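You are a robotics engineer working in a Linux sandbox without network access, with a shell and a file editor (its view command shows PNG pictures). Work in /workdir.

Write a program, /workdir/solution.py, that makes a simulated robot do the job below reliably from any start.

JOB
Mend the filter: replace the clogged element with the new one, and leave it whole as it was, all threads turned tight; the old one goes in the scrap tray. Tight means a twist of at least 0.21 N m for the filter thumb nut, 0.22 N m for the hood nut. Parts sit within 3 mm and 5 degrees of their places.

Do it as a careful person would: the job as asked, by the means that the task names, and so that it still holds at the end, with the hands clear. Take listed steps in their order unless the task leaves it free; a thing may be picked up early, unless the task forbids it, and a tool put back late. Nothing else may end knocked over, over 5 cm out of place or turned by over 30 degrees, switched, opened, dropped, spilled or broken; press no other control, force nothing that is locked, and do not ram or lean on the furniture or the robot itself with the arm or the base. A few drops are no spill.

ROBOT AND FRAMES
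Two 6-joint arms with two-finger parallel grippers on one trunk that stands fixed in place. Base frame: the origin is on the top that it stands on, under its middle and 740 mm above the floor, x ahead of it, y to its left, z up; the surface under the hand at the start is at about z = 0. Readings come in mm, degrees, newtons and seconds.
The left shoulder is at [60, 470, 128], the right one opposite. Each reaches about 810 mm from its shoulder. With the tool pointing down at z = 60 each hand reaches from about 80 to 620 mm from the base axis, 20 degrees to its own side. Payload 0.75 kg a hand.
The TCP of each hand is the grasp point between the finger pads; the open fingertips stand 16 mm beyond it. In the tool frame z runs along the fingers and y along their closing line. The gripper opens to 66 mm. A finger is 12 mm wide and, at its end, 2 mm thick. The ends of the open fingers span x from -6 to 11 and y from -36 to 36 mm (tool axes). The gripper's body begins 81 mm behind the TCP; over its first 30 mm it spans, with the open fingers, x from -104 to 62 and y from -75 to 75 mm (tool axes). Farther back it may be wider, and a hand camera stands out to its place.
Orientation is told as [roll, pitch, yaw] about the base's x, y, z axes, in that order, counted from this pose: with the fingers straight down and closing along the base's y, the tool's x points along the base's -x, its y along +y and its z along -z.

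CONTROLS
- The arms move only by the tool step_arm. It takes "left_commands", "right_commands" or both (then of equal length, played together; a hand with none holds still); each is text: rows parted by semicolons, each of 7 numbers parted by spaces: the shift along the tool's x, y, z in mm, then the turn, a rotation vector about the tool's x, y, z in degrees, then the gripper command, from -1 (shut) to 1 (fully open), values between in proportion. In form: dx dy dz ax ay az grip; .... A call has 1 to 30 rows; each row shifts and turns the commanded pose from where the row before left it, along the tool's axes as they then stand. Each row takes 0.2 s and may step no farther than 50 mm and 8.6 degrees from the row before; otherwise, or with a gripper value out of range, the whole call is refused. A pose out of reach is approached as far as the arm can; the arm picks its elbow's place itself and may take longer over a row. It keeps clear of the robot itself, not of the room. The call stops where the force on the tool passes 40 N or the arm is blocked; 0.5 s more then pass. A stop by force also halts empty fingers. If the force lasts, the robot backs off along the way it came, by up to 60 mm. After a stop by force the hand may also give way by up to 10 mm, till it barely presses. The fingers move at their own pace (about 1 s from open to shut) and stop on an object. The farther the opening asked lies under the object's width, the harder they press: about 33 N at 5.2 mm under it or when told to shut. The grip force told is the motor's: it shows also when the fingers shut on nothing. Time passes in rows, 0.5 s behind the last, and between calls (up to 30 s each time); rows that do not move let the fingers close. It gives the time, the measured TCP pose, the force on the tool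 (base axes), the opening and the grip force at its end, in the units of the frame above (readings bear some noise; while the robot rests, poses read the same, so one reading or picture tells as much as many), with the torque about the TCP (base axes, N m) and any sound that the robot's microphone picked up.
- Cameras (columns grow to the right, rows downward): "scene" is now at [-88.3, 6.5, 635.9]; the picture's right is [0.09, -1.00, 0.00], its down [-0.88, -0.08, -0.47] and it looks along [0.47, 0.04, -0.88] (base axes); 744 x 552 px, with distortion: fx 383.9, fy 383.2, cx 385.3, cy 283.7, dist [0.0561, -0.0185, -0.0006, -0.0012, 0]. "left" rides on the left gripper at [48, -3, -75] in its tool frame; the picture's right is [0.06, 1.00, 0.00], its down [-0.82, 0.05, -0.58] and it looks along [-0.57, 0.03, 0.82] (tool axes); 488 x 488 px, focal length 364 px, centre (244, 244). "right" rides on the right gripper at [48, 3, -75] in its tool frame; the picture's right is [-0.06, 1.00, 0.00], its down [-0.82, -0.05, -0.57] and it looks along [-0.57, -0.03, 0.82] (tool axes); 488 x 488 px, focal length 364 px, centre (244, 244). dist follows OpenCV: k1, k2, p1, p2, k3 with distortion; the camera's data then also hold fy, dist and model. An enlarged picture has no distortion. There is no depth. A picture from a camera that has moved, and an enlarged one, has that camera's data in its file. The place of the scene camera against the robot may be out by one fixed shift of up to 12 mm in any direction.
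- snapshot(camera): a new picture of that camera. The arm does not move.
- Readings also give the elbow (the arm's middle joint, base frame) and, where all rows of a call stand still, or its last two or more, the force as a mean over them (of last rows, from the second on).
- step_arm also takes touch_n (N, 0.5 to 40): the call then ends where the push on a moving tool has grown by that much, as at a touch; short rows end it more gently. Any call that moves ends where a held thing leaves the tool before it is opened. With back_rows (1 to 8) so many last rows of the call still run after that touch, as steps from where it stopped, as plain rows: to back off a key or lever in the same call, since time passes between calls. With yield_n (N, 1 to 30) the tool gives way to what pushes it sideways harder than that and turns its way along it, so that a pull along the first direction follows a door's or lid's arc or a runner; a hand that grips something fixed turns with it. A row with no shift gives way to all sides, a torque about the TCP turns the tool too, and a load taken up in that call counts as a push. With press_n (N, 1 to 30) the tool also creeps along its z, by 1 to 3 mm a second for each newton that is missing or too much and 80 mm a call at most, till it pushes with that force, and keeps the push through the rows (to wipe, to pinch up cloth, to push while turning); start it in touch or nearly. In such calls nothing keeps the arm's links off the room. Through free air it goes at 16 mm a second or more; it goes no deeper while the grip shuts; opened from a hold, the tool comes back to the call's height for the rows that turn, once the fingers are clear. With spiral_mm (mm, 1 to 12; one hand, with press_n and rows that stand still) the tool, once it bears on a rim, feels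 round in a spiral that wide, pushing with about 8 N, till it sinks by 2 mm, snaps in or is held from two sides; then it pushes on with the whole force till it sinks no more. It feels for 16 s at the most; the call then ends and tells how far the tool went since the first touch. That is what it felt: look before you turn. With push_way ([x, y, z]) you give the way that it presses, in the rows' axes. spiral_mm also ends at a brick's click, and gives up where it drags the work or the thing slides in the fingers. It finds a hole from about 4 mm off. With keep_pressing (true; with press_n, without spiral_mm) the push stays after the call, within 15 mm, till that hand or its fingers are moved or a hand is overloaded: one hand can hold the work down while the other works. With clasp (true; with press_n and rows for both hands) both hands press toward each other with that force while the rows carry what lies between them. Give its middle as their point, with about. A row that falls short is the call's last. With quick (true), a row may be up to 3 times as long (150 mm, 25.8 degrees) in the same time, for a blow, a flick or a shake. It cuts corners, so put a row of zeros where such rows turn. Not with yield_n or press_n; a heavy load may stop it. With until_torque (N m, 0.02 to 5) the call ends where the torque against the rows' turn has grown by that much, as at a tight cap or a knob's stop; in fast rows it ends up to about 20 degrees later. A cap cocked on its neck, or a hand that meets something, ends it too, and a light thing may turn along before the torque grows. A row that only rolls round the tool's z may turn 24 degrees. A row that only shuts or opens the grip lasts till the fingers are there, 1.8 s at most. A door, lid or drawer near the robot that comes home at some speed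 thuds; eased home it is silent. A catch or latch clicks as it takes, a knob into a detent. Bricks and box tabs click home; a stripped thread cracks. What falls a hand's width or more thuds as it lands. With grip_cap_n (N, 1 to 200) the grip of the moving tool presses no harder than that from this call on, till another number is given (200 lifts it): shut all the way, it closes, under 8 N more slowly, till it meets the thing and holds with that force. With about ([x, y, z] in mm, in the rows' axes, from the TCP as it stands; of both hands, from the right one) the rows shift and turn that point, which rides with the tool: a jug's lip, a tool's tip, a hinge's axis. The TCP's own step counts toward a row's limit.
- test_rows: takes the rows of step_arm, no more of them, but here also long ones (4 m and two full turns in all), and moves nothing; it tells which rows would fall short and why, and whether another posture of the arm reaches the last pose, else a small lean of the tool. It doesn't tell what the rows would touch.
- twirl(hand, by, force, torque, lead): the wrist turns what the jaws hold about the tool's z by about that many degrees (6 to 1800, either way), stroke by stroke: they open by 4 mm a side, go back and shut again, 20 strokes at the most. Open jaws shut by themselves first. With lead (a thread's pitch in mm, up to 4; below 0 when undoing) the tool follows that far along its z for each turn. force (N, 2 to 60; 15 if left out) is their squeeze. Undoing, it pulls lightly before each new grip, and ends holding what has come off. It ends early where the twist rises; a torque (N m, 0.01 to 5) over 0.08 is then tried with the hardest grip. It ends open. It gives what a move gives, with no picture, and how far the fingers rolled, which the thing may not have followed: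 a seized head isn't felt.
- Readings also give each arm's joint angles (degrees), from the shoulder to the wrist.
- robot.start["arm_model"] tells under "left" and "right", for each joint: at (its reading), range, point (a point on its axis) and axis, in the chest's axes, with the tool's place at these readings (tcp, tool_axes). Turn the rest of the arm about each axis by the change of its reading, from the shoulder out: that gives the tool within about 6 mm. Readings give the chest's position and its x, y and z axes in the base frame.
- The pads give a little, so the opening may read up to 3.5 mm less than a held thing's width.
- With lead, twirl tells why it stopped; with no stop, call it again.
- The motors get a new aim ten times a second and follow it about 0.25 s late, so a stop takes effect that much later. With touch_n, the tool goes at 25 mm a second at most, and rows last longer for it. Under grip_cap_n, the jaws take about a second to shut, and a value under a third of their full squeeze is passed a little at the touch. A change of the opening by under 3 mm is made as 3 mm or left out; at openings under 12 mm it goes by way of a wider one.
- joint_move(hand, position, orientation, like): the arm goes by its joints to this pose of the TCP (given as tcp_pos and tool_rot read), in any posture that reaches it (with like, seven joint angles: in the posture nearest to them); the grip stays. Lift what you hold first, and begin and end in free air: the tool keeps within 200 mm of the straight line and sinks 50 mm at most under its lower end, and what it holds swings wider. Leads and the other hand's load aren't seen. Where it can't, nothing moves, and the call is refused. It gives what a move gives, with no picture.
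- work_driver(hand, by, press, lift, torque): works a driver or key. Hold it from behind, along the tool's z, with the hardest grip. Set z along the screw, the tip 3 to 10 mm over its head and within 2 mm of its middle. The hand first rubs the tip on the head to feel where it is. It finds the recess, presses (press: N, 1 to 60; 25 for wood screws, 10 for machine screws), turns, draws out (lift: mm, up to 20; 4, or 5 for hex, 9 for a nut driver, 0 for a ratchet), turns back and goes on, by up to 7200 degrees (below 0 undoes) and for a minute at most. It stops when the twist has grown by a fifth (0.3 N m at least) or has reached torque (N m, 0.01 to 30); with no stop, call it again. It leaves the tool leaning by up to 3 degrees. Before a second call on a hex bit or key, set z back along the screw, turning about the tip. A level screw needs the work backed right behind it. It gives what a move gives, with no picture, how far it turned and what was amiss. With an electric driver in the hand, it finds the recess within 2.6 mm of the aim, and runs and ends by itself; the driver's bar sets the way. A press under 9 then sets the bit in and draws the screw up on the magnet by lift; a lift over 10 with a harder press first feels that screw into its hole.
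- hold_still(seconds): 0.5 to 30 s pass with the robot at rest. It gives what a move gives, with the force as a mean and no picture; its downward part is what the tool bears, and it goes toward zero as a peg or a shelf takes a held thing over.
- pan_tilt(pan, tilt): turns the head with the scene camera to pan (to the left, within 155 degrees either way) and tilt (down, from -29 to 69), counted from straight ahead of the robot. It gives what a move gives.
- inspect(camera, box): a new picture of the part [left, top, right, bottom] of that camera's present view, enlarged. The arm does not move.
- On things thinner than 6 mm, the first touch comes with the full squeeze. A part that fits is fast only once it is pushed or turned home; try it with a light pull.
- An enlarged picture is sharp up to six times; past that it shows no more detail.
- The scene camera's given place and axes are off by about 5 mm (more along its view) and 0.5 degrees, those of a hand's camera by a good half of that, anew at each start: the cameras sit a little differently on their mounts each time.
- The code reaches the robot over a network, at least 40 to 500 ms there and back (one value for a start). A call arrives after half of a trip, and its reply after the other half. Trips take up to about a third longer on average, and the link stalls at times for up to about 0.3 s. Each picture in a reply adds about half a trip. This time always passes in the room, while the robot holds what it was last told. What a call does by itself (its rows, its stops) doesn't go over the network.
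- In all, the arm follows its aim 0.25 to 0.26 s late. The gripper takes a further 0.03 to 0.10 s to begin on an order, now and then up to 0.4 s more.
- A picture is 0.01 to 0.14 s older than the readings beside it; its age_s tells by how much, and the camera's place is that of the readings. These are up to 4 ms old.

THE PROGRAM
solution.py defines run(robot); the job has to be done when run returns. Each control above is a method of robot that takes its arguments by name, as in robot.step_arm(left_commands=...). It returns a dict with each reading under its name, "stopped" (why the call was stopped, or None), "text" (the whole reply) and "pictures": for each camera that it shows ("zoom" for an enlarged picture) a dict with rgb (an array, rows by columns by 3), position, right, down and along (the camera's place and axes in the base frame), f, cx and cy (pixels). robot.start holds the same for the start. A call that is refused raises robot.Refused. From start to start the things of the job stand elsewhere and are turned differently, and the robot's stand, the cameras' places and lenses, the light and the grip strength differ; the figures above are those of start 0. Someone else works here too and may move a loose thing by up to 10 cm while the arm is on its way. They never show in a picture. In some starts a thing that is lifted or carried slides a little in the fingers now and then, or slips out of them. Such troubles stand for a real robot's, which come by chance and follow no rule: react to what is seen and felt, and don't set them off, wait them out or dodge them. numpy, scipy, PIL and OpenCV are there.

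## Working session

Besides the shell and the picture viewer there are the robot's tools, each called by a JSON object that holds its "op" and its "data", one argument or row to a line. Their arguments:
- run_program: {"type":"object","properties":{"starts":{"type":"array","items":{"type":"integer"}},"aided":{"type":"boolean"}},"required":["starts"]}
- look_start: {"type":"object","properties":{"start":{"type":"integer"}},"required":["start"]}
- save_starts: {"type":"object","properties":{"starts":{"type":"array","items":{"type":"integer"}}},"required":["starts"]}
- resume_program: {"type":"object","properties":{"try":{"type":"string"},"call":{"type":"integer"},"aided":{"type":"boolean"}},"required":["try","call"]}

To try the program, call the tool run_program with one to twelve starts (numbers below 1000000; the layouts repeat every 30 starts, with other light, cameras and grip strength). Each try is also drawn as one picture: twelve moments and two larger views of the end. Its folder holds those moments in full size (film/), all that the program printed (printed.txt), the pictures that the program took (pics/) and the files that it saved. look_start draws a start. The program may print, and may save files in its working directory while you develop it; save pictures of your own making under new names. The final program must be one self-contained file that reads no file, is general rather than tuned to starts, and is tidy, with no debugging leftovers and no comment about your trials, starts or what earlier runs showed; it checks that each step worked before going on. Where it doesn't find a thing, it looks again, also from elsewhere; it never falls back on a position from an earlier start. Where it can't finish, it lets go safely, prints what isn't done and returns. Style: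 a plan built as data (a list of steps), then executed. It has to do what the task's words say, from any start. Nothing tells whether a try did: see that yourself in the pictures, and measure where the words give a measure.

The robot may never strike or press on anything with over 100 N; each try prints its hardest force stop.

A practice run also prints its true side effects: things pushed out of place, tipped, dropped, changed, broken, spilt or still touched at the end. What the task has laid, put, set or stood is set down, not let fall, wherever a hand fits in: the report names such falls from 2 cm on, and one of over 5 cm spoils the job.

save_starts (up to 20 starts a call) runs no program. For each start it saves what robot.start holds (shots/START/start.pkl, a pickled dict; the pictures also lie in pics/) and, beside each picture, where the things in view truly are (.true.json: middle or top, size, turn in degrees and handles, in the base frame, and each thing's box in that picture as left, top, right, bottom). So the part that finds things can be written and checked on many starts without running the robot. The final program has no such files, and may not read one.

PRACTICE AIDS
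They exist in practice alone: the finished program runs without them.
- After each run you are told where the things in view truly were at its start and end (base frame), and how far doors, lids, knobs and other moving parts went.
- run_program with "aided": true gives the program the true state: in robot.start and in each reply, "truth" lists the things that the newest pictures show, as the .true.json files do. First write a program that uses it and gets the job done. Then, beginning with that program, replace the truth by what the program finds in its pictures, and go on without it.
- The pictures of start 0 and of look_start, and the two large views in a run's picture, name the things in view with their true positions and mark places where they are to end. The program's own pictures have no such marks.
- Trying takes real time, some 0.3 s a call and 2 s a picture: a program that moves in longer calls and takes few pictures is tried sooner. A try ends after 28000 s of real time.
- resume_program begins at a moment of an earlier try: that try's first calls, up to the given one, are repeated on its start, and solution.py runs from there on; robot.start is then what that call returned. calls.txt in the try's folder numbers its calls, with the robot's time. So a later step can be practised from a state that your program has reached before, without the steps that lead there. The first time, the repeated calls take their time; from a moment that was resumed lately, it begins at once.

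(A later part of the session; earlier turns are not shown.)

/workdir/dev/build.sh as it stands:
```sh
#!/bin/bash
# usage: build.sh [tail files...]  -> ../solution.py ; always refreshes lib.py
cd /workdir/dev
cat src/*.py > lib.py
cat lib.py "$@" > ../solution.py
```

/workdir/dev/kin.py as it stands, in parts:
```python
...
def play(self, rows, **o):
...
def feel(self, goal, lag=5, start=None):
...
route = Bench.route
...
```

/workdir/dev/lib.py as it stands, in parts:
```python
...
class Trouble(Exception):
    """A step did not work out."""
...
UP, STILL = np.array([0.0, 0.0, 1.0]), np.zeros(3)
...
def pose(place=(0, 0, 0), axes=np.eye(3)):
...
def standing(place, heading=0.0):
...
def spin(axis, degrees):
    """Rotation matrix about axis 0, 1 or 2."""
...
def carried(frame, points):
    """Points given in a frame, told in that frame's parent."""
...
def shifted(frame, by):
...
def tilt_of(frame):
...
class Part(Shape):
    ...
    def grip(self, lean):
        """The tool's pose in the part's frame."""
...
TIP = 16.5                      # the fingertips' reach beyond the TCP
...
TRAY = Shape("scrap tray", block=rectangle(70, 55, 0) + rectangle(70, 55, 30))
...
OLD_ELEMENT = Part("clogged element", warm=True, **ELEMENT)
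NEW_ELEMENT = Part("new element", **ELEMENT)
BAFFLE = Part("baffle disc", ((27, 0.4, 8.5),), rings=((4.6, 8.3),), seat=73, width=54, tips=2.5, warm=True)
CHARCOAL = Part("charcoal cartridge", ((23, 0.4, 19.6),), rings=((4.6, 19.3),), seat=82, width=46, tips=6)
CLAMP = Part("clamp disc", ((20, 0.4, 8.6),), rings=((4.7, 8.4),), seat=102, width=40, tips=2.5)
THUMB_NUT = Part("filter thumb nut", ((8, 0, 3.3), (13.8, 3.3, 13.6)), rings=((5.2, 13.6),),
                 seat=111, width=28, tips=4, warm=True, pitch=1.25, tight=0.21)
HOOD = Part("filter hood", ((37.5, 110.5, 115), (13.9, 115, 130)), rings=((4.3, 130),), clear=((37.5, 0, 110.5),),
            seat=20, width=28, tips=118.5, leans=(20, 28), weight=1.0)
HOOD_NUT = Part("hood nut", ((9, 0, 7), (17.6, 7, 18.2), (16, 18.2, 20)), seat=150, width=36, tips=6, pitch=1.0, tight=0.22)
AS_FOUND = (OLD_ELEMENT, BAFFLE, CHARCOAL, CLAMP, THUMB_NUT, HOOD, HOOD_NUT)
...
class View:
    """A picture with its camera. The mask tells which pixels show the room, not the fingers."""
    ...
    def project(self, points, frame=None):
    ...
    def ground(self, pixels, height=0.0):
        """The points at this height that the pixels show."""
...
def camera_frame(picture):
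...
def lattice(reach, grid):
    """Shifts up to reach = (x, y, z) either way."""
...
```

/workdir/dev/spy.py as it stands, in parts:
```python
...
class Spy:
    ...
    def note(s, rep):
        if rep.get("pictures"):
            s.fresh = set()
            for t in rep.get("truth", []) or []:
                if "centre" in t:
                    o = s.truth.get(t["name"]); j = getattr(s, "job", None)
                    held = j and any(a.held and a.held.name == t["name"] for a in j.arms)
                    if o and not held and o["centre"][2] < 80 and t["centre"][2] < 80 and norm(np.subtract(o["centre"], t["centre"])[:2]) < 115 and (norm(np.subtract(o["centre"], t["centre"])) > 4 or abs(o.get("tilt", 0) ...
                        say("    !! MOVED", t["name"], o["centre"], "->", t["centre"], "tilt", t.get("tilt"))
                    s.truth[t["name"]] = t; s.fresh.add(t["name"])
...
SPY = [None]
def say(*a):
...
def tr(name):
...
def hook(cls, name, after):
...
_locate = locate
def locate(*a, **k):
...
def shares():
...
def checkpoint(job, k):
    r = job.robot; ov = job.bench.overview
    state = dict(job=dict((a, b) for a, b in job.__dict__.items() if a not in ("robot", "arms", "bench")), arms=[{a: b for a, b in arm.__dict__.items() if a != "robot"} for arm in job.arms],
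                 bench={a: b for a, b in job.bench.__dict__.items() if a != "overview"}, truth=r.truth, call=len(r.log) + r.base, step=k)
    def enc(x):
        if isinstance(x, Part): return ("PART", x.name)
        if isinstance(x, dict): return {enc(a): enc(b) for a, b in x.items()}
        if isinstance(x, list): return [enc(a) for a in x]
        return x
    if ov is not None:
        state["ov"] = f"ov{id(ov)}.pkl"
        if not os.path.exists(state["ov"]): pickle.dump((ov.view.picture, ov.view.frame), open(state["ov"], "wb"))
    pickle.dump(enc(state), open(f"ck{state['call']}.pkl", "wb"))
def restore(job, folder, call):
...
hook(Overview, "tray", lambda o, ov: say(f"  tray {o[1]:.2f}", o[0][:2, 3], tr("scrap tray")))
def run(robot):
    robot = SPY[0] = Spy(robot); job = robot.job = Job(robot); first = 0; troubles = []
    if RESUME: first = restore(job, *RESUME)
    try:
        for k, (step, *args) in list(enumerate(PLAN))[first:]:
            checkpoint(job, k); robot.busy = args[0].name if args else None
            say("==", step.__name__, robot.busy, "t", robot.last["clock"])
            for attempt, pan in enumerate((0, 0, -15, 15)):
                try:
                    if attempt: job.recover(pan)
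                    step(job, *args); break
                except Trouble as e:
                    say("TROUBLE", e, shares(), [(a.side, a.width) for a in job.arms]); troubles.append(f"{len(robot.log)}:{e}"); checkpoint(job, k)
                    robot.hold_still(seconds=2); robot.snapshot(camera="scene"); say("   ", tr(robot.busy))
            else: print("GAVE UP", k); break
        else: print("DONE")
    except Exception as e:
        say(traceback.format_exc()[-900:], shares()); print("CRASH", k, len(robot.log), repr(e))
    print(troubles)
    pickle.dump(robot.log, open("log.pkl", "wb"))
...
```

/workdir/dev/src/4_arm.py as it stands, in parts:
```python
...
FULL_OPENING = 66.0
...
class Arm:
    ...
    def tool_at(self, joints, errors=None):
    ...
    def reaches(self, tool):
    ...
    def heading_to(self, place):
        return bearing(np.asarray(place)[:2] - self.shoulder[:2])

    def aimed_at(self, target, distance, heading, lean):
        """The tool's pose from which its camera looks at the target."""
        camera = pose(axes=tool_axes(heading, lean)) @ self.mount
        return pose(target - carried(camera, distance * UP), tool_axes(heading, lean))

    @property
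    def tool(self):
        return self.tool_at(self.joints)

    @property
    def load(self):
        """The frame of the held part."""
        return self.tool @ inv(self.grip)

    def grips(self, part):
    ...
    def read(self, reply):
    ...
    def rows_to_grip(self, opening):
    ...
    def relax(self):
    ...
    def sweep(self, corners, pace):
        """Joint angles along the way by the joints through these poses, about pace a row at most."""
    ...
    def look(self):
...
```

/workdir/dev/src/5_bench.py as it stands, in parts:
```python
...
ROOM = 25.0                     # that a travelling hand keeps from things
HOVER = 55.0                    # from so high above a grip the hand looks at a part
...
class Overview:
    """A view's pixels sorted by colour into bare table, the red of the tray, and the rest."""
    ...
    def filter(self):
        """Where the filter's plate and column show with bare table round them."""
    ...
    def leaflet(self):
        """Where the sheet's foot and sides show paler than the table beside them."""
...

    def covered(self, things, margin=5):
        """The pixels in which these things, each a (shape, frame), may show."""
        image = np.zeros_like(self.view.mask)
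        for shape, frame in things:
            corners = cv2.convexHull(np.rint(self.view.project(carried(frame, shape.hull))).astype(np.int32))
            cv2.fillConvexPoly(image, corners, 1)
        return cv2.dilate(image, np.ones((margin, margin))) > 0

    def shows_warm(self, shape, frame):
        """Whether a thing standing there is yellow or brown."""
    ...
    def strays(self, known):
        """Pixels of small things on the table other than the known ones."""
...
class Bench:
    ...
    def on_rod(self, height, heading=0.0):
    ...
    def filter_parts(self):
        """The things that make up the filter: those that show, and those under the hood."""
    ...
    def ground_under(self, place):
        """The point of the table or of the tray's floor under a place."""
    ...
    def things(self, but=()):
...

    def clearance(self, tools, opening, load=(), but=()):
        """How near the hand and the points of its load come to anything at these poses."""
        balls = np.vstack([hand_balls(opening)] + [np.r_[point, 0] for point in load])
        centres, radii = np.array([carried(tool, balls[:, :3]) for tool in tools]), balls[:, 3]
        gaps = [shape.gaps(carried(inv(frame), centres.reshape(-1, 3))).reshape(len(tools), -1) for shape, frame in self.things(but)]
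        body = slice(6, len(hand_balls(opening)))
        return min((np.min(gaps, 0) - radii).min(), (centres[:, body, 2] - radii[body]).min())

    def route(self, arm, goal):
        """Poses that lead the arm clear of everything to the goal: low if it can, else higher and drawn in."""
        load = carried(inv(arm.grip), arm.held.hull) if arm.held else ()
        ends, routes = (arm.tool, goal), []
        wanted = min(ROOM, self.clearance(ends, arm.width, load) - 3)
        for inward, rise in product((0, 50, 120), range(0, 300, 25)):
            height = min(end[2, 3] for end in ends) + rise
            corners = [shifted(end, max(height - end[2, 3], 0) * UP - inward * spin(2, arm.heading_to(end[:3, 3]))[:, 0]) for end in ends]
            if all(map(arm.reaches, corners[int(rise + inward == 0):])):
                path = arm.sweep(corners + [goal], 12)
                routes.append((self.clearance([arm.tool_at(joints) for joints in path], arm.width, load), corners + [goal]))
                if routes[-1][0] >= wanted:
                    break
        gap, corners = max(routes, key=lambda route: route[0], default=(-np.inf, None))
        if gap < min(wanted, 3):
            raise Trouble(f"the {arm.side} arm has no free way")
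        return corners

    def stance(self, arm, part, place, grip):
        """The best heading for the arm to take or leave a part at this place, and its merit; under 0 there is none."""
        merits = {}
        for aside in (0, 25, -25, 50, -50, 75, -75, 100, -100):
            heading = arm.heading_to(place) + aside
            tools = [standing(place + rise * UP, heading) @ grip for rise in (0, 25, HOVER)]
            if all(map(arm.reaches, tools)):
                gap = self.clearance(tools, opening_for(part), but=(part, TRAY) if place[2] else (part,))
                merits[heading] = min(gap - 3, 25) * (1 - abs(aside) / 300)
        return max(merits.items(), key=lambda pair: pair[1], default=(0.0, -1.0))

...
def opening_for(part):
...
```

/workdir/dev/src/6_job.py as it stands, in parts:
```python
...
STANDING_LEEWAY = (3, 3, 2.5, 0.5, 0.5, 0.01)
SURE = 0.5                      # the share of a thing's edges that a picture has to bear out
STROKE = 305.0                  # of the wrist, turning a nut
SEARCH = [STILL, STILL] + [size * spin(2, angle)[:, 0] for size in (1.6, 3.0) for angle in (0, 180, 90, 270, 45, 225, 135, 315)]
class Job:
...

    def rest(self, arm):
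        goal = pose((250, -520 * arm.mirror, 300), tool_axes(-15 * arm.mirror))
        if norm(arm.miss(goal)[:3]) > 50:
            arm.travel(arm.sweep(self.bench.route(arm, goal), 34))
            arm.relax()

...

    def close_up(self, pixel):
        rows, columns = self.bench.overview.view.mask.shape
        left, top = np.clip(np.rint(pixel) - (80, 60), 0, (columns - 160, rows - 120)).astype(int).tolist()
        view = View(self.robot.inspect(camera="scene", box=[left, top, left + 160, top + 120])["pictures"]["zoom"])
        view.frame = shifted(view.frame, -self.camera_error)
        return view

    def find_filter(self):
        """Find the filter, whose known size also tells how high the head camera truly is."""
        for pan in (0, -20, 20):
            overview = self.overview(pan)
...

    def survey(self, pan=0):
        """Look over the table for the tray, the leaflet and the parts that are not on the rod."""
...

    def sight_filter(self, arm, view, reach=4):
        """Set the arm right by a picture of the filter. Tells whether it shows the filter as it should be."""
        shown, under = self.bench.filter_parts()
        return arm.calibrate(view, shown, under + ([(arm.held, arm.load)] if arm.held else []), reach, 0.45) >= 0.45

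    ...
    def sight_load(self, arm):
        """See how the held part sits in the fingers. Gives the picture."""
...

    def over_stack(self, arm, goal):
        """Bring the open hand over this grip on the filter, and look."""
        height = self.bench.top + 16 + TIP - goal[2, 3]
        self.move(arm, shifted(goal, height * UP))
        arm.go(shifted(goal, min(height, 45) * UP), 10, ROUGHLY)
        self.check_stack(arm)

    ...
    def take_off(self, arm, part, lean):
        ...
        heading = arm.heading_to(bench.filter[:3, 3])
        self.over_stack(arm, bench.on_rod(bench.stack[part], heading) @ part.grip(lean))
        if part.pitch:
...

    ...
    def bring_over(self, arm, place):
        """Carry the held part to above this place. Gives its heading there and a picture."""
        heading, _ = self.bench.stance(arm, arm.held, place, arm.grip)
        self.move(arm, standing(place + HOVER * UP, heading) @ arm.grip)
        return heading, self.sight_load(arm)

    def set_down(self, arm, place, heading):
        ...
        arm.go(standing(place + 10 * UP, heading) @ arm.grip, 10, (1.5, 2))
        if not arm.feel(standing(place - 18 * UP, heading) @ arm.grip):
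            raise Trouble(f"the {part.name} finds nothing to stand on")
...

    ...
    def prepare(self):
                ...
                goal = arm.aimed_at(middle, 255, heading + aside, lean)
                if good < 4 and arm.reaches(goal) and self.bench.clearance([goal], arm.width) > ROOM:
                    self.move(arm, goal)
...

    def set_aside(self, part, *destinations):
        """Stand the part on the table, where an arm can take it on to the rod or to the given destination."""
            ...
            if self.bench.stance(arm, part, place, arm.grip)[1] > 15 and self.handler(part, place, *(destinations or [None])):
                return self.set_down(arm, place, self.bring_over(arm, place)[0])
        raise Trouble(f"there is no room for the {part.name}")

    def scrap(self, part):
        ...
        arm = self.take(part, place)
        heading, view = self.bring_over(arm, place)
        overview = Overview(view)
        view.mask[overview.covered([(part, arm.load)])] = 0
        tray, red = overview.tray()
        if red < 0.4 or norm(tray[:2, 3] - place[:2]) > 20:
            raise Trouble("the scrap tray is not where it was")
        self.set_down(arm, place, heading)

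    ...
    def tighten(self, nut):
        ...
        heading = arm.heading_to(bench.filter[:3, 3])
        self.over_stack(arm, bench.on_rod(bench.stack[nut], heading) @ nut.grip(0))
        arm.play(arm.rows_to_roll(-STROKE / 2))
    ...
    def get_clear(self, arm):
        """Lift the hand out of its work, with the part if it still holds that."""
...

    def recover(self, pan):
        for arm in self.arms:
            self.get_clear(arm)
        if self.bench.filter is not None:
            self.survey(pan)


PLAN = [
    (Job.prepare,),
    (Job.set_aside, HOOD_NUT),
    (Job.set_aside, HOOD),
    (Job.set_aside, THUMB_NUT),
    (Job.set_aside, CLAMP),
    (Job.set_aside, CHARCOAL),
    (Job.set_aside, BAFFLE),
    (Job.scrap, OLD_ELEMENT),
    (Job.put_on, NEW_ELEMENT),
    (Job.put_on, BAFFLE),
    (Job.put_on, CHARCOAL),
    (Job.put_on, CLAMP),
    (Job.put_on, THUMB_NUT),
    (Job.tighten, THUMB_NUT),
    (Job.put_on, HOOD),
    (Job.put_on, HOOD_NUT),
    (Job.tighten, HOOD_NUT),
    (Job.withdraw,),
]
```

View /workdir/runs/027_start19/film.png

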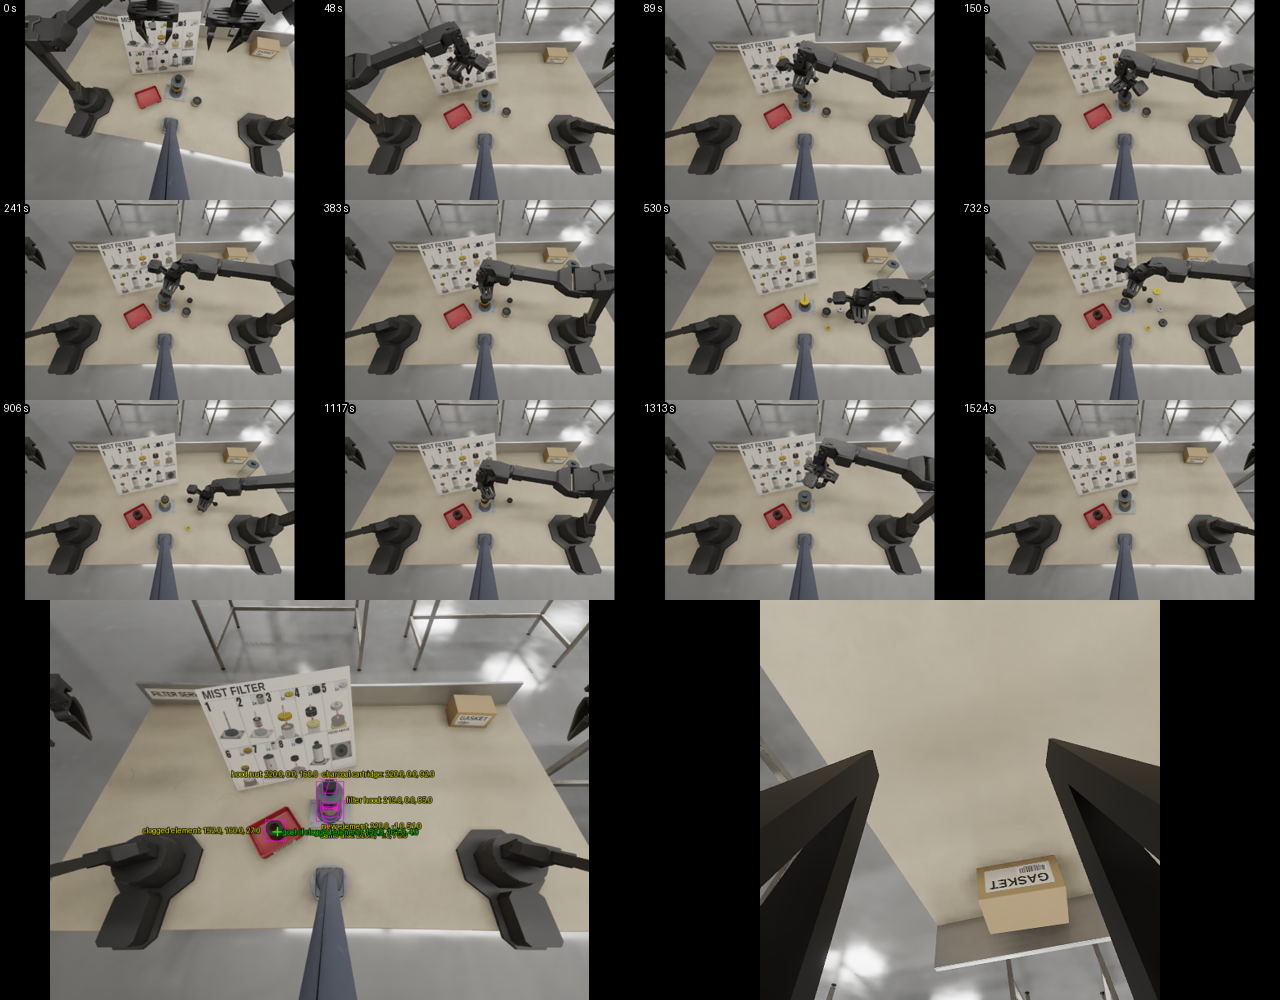

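View /workdir/runs/027_start19/pics/012_scene.png

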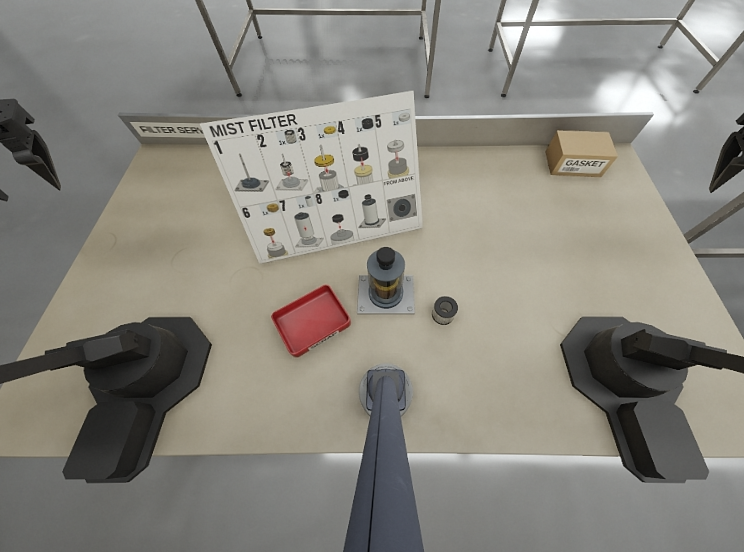

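```bash
cd /workdir/dev && python3 - <<'EOF'
import re
def sub(path, old, new, count=1):
    s = open(path).read()
    assert s.count(old) >= 1, (path, old[:60])
    assert count != 1 or s.count(old) == 1, (path, old[:60], s.count(old))
    open(path, 'w').write(s.replace(old, new))
B, J = 'src/5_bench.py', 'src/6_job.py'
sub(B, '''    def covered(self, things, margin=5):''', '''    def shows_tray(self, frame):
        """Whether red shows where the tray is thought to be, and hardly any beside it."""
        inside = self.covered([(TRAY, frame)])
        beside = self.covered([(TRAY, frame)], 121) & ~inside
        return self.red[inside].mean() > 0.1 and self.red[beside].sum() < 0.1 * self.red[inside].sum()

    def covered(self, things, margin=5):''')
sub(B, '''    def clearance(self, tools, opening, load=(), but=()):
        """How near the hand and the points of its load come to anything at these poses."""''', '''    def clearances(self, tools, opening, load=(), but=()):
        """How near the hand and the points of its load come to anything at each of these poses."""''')
sub(B, '''        return min((np.min(gaps, 0) - radii).min(), (centres[:, body, 2] - radii[body]).min())''',
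 '''        return np.c_[np.min(gaps, 0) - radii, centres[:, body, 2] - radii[body]].min(1)''')
s = open(B).read()
a, b = s.index('        wanted = min(ROOM, self.clearance(ends'), s.index('    def stance(')
s = s[:a] + '''        least = self.clearances(ends, arm.width, load) - 3
        for inward, rise in product((0, 50, 120), range(0, 300, 25)):
            height = min(end[2, 3] for end in ends) + rise
            corners = [shifted(end, max(height - end[2, 3], 0) * UP - inward * spin(2, arm.heading_to(end[:3, 3]))[:, 0]) for end in ends]
            if all(map(arm.reaches, corners[int(rise + inward == 0):])):
                tools = np.array([arm.tool_at(joints) for joints in arm.sweep(corners + [goal], 12)])
                gaps = self.clearances(tools, arm.width, load)
                away = norm(tools[:, None, :2, 3] - [end[:2, 3] for end in ends], axis=2)
                lack = np.max(np.minimum((least + 0.2 * away).min(1), ROOM) - gaps)
                if lack <= 0:
                    return corners + [goal]
                if gaps.min() >= min(*least, 3):
                    routes.append((round(lack), corners + [goal]))
        if not routes:
            raise Trouble(f"the {arm.side} arm has no free way")
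        return min(routes, key=lambda route: route[0])[1]

''' + s[b:]
s = s.replace("gap = self.clearance(tools, opening_for(part), but=(part, TRAY) if place[2] else (part,))", "gap = self.clearances(tools, opening_for(part), but=(part, TRAY) if place[2] else (part,)).min()")
open(B, 'w').write(s)

s = open(J).read()
a, b = s.index('    def close_up('), s.index('    def find_filter(')
s = s[:a] + '''    def close_up(self, camera, view, pixel):
        """An enlarged picture of what the view shows round this pixel."""
        rows, columns = view.mask.shape
        left, top = np.clip(np.rint(pixel) - (80, 60), 0, (columns - 160, rows - 120)).astype(int).tolist()
        picture = self.robot.inspect(camera=camera, box=[left, top, left + 160, top + 120])["pictures"]["zoom"]
        return View(picture, view.frame @ inv(camera_frame(view.picture)) @ camera_frame(picture))

''' + s[b:]
a, b = s.index('    def survey('), s.index('    def sight_filter(')
s = s[:a] + '''    def missing(self):
        known = [*self.bench.stack, *self.bench.loose, *(arm.held for arm in self.arms)]
        return [part for part in (*AS_FOUND, NEW_ELEMENT) if part not in known]

    def survey(self, pan=0):
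        """Look over the table for the tray, the leaflet and the parts that are not known to be on the rod."""
        bench = self.bench
        for arm in self.arms:
            self.rest(arm)
        bench.overview = overview = self.overview(pan)
        (tray, red), (leaflet, pale) = overview.tray(), overview.leaflet()
        bench.tray, bench.leaflet, bench.loose = tray if red > 0.6 else None, leaflet if pale > 0.4 else None, {}
        self.seek_on_table("scene", overview)
        for part in self.missing():
            self.seek_on_rod(overview, part)

    def seek_on_table(self, camera, overview):
        """Try the missing parts on each stray thing in the picture."""
        bench, sightings = self.bench, []
        for pixel in overview.strays(bench.things([TRAY])):
            view = self.close_up(camera, overview.view, pixel)
            for part in self.missing():
                start = pose(bench.ground_under(overview.view.ground(pixel, part.height / 2)[0]))
                reach = 15 + part.height / 3
                move, share = locate(view, [(part, start)], (reach, reach, 0), STANDING_LEEWAY, grid=2.0)
                frame = pose(bench.ground_under((move @ start)[:3, 3]))
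                if share > LIKELY and overview.shows_warm(part, frame) == part.warm:
                    sightings.append((share, part, frame))
        for _, part, frame in sorted(sightings, key=lambda sighting: -sighting[0]):
            if all(other is not part and norm((frame - at)[:3, 3]) > part.radius + other.radius - 8 for other, at in bench.loose.items()):
                bench.loose[part] = frame

    def seek_on_rod(self, overview, part):
        """See whether a part has slipped down the rod."""
        bench = self.bench
        start = bench.on_rod(part.seat + 4)
        view = self.close_up("scene", overview.view, overview.view.project(carried(start, UP * part.height / 2)))
        move, share = locate(view, [(part, start)], (0, 0, 8), (1, 1, 3, 0.5, 0.5, 0.01), bench.filter_parts()[0], 1.0)
        if share > LIKELY and (part.seat != NEW_ELEMENT.seat or overview.shows_warm(part, start) == part.warm):
            bench.stack[part] = np.clip((move @ start)[2, 3], part.seat, part.seat + 8)

    def search(self):
        """Look for missing parts with the hand cameras, which see behind things."""
        for offset in sorted(lattice((130, 260, 0), 130), key=lambda offset: norm(offset - [130, 0, 0])):
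            target = self.bench.filter[:3, 3] + offset
            for arm in self.arms:
                goal = arm.aimed_at(target, 400, arm.heading_to(target), -10)
                if self.missing() and not arm.held and self.has_room(arm, goal):
                    self.move(arm, goal)
                    arm.relax()
                    self.seek_on_table(arm.side, Overview(arm.look()))
                    break

''' + s[b:]
open(J, 'w').write(s)
sub(J, '''SURE = 0.5                      # the share of a thing's edges that a picture has to bear out
''', '''LIKELY, SURE = 0.45, 0.5        # shares of a thing's edges that a picture has to bear out
''')
sub(J, "reach, 0.45) >= 0.45", "reach, LIKELY) >= LIKELY")
sub(J, '''    def rest(self, arm):''', '''    def has_room(self, arm, goal):
        return arm.reaches(goal) and self.bench.clearances([goal], arm.width)[0] > ROOM

    def rest(self, arm):''')
sub(J, "if good < 4 and arm.reaches(goal) and self.bench.clearance([goal], arm.width) > ROOM:", "if good < 4 and self.has_room(arm, goal):")
sub(J, '''    def over_stack(self, arm, goal):
        """Bring the open hand over this grip on the filter, and look."""
        height = self.bench.top + 16 + TIP - goal[2, 3]
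        self.move(arm, shifted(goal, height * UP))
''', '''    def over_stack(self, arm, part, heading, lean):
        """Bring the open hand over the top part of the filter, and look."""
        goal = self.bench.on_rod(self.bench.stack[part], heading) @ part.grip(lean)
        height = self.bench.top + 16 + TIP - goal[2, 3]
        self.move(arm, shifted(goal, height * UP))
        arm.play(arm.rows_to_grip(FULL_OPENING))
''')
sub(J, "self.over_stack(arm, bench.on_rod(bench.stack[part], heading) @ part.grip(lean))", "self.over_stack(arm, part, heading, lean)")
sub(J, "self.over_stack(arm, bench.on_rod(bench.stack[nut], heading) @ nut.grip(0))", "self.over_stack(arm, nut, heading, 0)")
sub(J, '''        """Carry the held part to above this place. Gives its heading there and a picture."""
        heading, _ = self.bench.stance(arm, arm.held, place, arm.grip)
        self.move(arm, standing(place + HOVER * UP, heading) @ arm.grip)
        return heading, self.sight_load(arm)
''', '''        """Carry the held part to above this place. Gives its heading there."""
        heading, _ = self.bench.stance(arm, arm.held, place, arm.grip)
        self.move(arm, standing(place + HOVER * UP, heading) @ arm.grip)
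        self.sight_load(arm)
        return heading
''')
sub(J, "self.bring_over(arm, place)[0])", "self.bring_over(arm, place))")
sub(J, '''        heading, view = self.bring_over(arm, place)
        overview = Overview(view)
        view.mask[overview.covered([(part, arm.load)])] = 0
        tray, red = overview.tray()
        if red < 0.4 or norm(tray[:2, 3] - place[:2]) > 20:
''', '''        heading = self.bring_over(arm, place)
        if not self.overview().shows_tray(bench.tray):
''')
sub(J, "if not arm.feel(standing(place - 18 * UP, heading) @ arm.grip):", "if not arm.feel(standing(place - 18 * UP, heading) @ arm.grip, 4):")
s = open(J).read()
a = s.index('    def recover(')
s = s[:a] + '''    def recover(self, pan):
        """Get the hands clear and find out anew where things are."""
        for arm in self.arms:
            self.get_clear(arm)
        if self.bench.filter is not None:
            self.survey(pan)
            self.search()

    def carry_out(self, step, *arguments):
        """Do a step, and after a trouble try it again. Tells whether it has worked."""
        for attempt, pan in enumerate((0, 0, 0, -15, 15, 0)):
            try:
                if attempt:
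                    self.recover(pan)
                step(self, *arguments)
                return True
            except (Trouble, self.robot.Refused) as trouble:
                print(f"Trouble: {trouble}.")
        return False

    def give_up(self):
        """Stand a held part on the table and take the hands away."""
        for arm in self.arms:
            self.get_clear(arm)
            if arm.held:
                self.set_aside(arm.held)
            self.rest(arm)


PLAN = [
    ("find the things", Job.prepare),
    ("take off the hood nut", Job.set_aside, HOOD_NUT),
    ("take off the hood", Job.set_aside, HOOD),
    ("take off the thumb nut", Job.set_aside, THUMB_NUT),
    ("take off the clamp disc", Job.set_aside, CLAMP),
    ("take off the charcoal cartridge", Job.set_aside, CHARCOAL),
    ("take off the baffle disc", Job.set_aside, BAFFLE),
    ("put the clogged element in the scrap tray", Job.scrap, OLD_ELEMENT),
    ("put on the new element", Job.put_on, NEW_ELEMENT),
    ("put on the baffle disc", Job.put_on, BAFFLE),
    ("put on the charcoal cartridge", Job.put_on, CHARCOAL),
    ("put on the clamp disc", Job.put_on, CLAMP),
    ("start the thumb nut", Job.put_on, THUMB_NUT),
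    ("tighten the thumb nut", Job.tighten, THUMB_NUT),
    ("put on the hood", Job.put_on, HOOD),
    ("start the hood nut", Job.put_on, HOOD_NUT),
    ("tighten the hood nut", Job.tighten, HOOD_NUT),
    ("check the tray and take the hands away", Job.withdraw),
]


def run(robot):
    job = Job(robot)
    for number, (_, step, *arguments) in enumerate(PLAN):
        if not job.carry_out(step, *arguments):
            job.carry_out(Job.give_up)
            print("Not done: " + "; ".join(words for words, *_ in PLAN[number:]) + ".")
            return
    print("The filter is mended.")
'''
open(J, 'w').write(s)

s = open('spy.py').read()
a = s.index('def run(robot):')
s = s[:a] + '''hook(Overview, "shows_tray", lambda o, ov, f: say("  shows_tray", o, round(ov.red[ov.covered([(TRAY, f)])].mean(), 2), ov.red[ov.covered([(TRAY, f)])].sum(), ov.red[ov.covered([(TRAY, f)], 121) & ~ov.covered([(TRAY, f)])].sum()))
hook(Job, "seek_on_rod", lambda o, j, ov, part: say("  on rod?", part.name, shares()[-1:], j.bench.stack.get(part), tr(part.name)))
hook(Job, "seek_on_table", lambda o, j, cam, ov: say("  on table", cam, sorted(shares())[::-1][:9], {p.name: f[:3, 3].round().tolist() for p, f in j.bench.loose.items()}))
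def _top(o, j, arm):
    if j.bench.stack:
        part = max(j.bench.stack, key=lambda p: j.bench.stack[p] + p.height); shown, under = j.bench.filter_parts(); v = LASTVIEW[0]; f = j.bench.on_rod(j.bench.stack[part])
        mv, sh = _locate(v, [(part, f)], (0, 0, 3), (0.7, 0.7, 2, 1, 1, 0.01), [t for t in shown if t[0] is not part], 1.0)
        say(f"  top {part.name} {sh:.2f}", (mv @ f - f)[:3, 3], f"tilt {tilt_of(mv):.1f} of {j.bench.stack[part]:.1f}", tr(part.name))
LASTVIEW = [None]
hook(Arm, "look", lambda o, arm: LASTVIEW.__setitem__(0, o))
hook(Job, "check_stack", _top)
def print(*a, file=None, _p=print):
    if file: return _p(*a, file=file)
    r = SPY[0]; _p(f"[{len(r.log) + r.base}]", str(a[0])[:130]); say("PRINT", *a, shares(), [(x.side, x.width) for x in r.job.arms])
    if str(a[0]).startswith("Trouble"):
        checkpoint(r.job, r.step); say("   ", tr(r.busy))
_run, _Job, _PLAN = run, Job, list(PLAN)
def run(robot):
    global Job
    robot = SPY[0] = Spy(robot); job = robot.job = _Job(robot); first = 0
    if RESUME: first = restore(job, *RESUME)
    PLAN[:] = _PLAN[first:]; robot.step = first - 1
    class Job(_Job):
        def __new__(cls, robot): return job
    def carry_out(step, *args):
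        robot.step += 1; robot.busy = args[0].name if args else None; checkpoint(job, robot.step)
        say("==", step.__name__, robot.busy, "t", robot.last["clock"])
        return _Job.carry_out(job, step, *args)
    job.carry_out = carry_out
    try: _run(robot)
    except Exception as e:
        say(traceback.format_exc()[-900:], shares()); print(f"CRASH {e!r}")
    pickle.dump(robot.log, open("log.pkl", "wb"))
RESUME = None
'''
s = s.replace('''if a not in ("robot", "arms", "bench")), arms=''', '''if a not in ("robot", "arms", "bench", "carry_out")), arms=''')
s = s.replace('''                    if o and not held and o["centre"][2] < 80 and t["centre"][2] < 80 and norm(np.subtract(o["centre"], t["centre"])[:2]) < 115 and (norm(np.subtract(o["centre"], t["centre"])) > 4 or abs(o.get("tilt", 0) - t.get("tilt", 0)) > 5):''',
'''                    if o and not held and o["foot_top_z"][0] < 10 and t["foot_top_z"][0] < 10 and (norm(np.subtract(o["centre"], t["centre"])) > 4 or abs(o.get("tilt", 0) - t.get("tilt", 0)) > 5):''')
open('spy.py', 'w').write(s)
EOF
./build.sh spy.py && cat kin.py && python3 -c "import lib"
```

```text
"""kinematic dry run of the plan over all layouts"""
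from off import *
import lib, time, sys
class Rb:
    start = pickle.load(open('../shots/0/start.pkl', 'rb'))
def truth(s):
    T = {}
    for f in glob.glob(f'../shots/{s}/pics/*.true.json'):
        d = json.load(open(f)); d = d if isinstance(d, list) else d.get('things', d)
        for t in d:
            if 'centre' in t: T[t['name']] = t
    return T
def play(self, rows, **o):
    self.joints = self.aim - self.lead(self.aim, self.way); self.joints = self.aim - self.lead(self.joints, self.way); self.n += len(rows)
    self.width = self.opening if self.opening else self.job.part.width - 1
    self.stopped = None
    return not ('until_torque' in o and o['until_torque'] == 0.1)
def close_in(self, goal, within=0):
    assert self.reaches(goal), ('unreachable', self.side, goal[:3, 3], self.joints_for(goal))
    self.joints = self.joints_for(goal); self.aim = self.joints + self.lead(self.joints, self.way)
def feel(self, goal, lag=5, start=None):
    if goal[2, 3] > self.tool[2, 3]: return self.held is not None
    self.go(shifted(goal, 16 * UP)); return True
Arm.play, Arm.close_in, Arm.feel, Arm.learn = play, close_in, feel, lambda s, m: None
Arm.look = lambda s: None
Job.sight_filter = lambda *a: True
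Job.sight_part = Job.sight_load = lambda *a: None
Job.scrap = lambda s, p: (lambda pl: (lambda a: s.set_down(a, pl, s.bring_over(a, pl)[0]))(s.take(p, pl)))(s.bench.ground_under(s.bench.tray[:3, 3]))
Job.withdraw = lambda s: [s.rest(a) for a in s.arms]
Job.draw_up = lambda *a: 1
Job.find_filter = Job.survey = lambda *a: None
lib.camera_on_tool = lambda p, g, w: (g, 1)
class P: picture = None
Arm.look = lambda s: P
take, setd = Job.take, Job.set_down
def take2(self, part, *d):
    self.part = part; a = take(self, part, *d); self.log.append(f"{part.name.split()[-2][:4]}{part.name.split()[-1][0]}:{a.side[0]}{tilt_of(a.tool@np.diag([1,-1,-1,1])):.0f}"); return a
def setd2(self, arm, place, *k):
    setd(self, arm, place, *k); self.log[-1] += f"({place[0]:.0f},{place[1]:.0f})"
Job.take, Job.set_down = take2, setd2
route = Bench.route
def route2(self, arm, goal):
    c = route(self, arm, goal); load = carried(inv(arm.grip), arm.held.hull) if arm.held else ()
    g = self.clearance([arm.tool_at(q) for q in arm.sweep(c, 8)], arm.width, load); self.worst = min(getattr(self, 'worst', 99), g); return c
Bench.route = route2
def make(s):
    T = truth(s); T.update(pickle.load(open(f'../runs/024_start{s+30}/truth.pkl', 'rb')) if glob.glob(f'../runs/024_start{s+30}') else {})
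    J = Job(Rb); J.log = []; b = J.bench
    for a in J.arms: a.job = J; a.n = 0
    b.filter = pose((*T['hood nut']['centre'][:2], 0)); b.loose[NEW_ELEMENT] = pose((*T['new element']['centre'][:2], 0))
    t = T.get('scrap tray', {'centre': (250, 220), 'yaw': 90}); b.tray = standing((*t['centre'][:2], 0), t['yaw'])
    t = T.get('filter leaflet')
    if t: b.leaflet = standing((*(np.array(t['centre'][:2]) - 96 * spin(2, t['yaw'] + 90)[:2, 0]), 0), t['yaw'] + 90)
    O = Overview(scene(40)); px = np.argwhere(np.ones(O.bare.shape))[:, ::-1]; g = O.view.ground(px).reshape(*O.bare.shape, 3)
    O.bare = (g[..., 0] > -50) & (g[..., 0] < 720) & (abs(g[..., 1]) < 700); b.overview = O
    return J
if __name__ == '__main__':
  for s in map(int, sys.argv[1:]) if sys.argv[1:] else range(30):
    try: J = make(s)
    except KeyError as e: print(s, 'no truth', e); continue
    t0 = time.time(); F, N = J.bench.filter[:2, 3], J.bench.loose[NEW_ELEMENT][:2, 3]
    try:
        for f, *a in PLAN: getattr(J, f.__name__)(*a)
    except (Trouble, AssertionError) as e: J.log.append(f'FAIL {f.__name__} {e}')
    print(s, F, N, ' '.join(J.log[:9] + J.log[-2:]), f'gap {J.bench.worst:.0f} rows {sum(a.n for a in J.arms)} {time.time()-t0:.0f}s')
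```

```bash
cd /workdir/dev && cat > ed.py <<'EOF'
def sub(path, old, new, count=1):
    s = open(path).read()
    assert s.count(old) >= 1, (path, old[:60])
    assert count != 1 or s.count(old) == 1, (path, old[:60], s.count(old))
    open(path, 'w').write(s.replace(old, new))
def cut(path, start, end, new):
    s = open(path).read(); a = s.index(start); b = s.index(end, a + 1) if end else len(s)
    open(path, 'w').write(s[:a] + new + s[b:])
G, P, V, A, B, J = ('src/' + n for n in ('1_geometry.py', '2_parts.py', '3_vision.py', '4_arm.py', '5_bench.py', '6_job.py'))
EOF
python3 - <<'EOF'
from ed import *
sub(B, '''    @property
    def top(self):''', '''    def comes_next(self, part):
        """Whether the part's seat is the lowest free one."""
        return [other.seat for other in AS_FOUND].index(part.seat) == len(self.stack)

    @property
    def top(self):''')
sub(J, '''        for part in self.missing():
            self.seek_on_rod(overview, part)''', '''        for part in self.missing():
            if bench.comes_next(part):
                self.seek_on_rod(overview, part)''')
sub('kin.py', "s.bring_over(a, pl)[0])", "s.bring_over(a, pl))")
sub('kin.py', "arm.sweep(c, 8)], arm.width, load);", "arm.sweep(c, 8)], arm.width, load).min();")
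sub('kin.py', "self.clearance(", "self.clearances(")
sub('kin.py', "for f, *a in PLAN", "for _, f, *a in PLAN")
EOF
./build.sh spy.py && time python3 kin.py 2>&1 | awk '{print $1, $(NF-5), $(NF-4), $(NF-3), $(NF-2), $(NF-1), $NF}' | paste - - 
```

```text
0 hoodn:r0 gap 14 rows 3121 3s	1 hoodn:r0 gap 15 rows 3129 3s
2 hoodn:r0 gap 15 rows 3045 3s	3 hoodn:r0 gap 14 rows 3191 3s
4 hoodn:r0 gap 15 rows 3039 2s	5 hoodn:r0 gap 15 rows 3051 2s
6 hoodn:r0 gap 14 rows 3151 3s	7 hoodn:r0 gap 15 rows 3143 3s
8 hoodn:r0 gap 15 rows 3025 2s	9 hoodn:r0 gap 15 rows 3185 3s
10 hoodn:r0 gap 15 rows 3051 3s	11 hoodn:r0 gap 15 rows 3039 2s
12 hoodn:r0 gap 14 rows 3165 3s	13 hoodn:l0 gap 15 rows 3065 2s
14 hoodn:r0 gap 15 rows 3081 2s	15 hoodn:r0 gap 15 rows 3079 2s
16 hoodn:r0 gap 15 rows 3327 3s	17 hoodn:r0 gap 15 rows 3185 3s
18 hoodn:r0 gap 15 rows 3215 4s	19 hoodn:r0 gap 14 rows 3127 3s
20 hoodn:r0 gap 15 rows 3145 2s	21 hoodn:r0 gap 15 rows 3101 2s
22 hoodn:r0 gap 14 rows 3133 2s	23 hoodn:r0 gap 15 rows 3143 3s
24 hoodn:r0 gap 15 rows 3085 2s	25 hoodn:r0 gap 15 rows 3087 2s
26 hoodn:r0 gap 15 rows 3193 3s	27 hoodn:l0 gap 15 rows 3067 2s
28 hoodn:r0 gap 14 rows 3125 3s	29 hoodn:l0 gap 15 rows 3075 2s
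real	1m20.460s
user	1m23.347s
sys	0m0.761s
```

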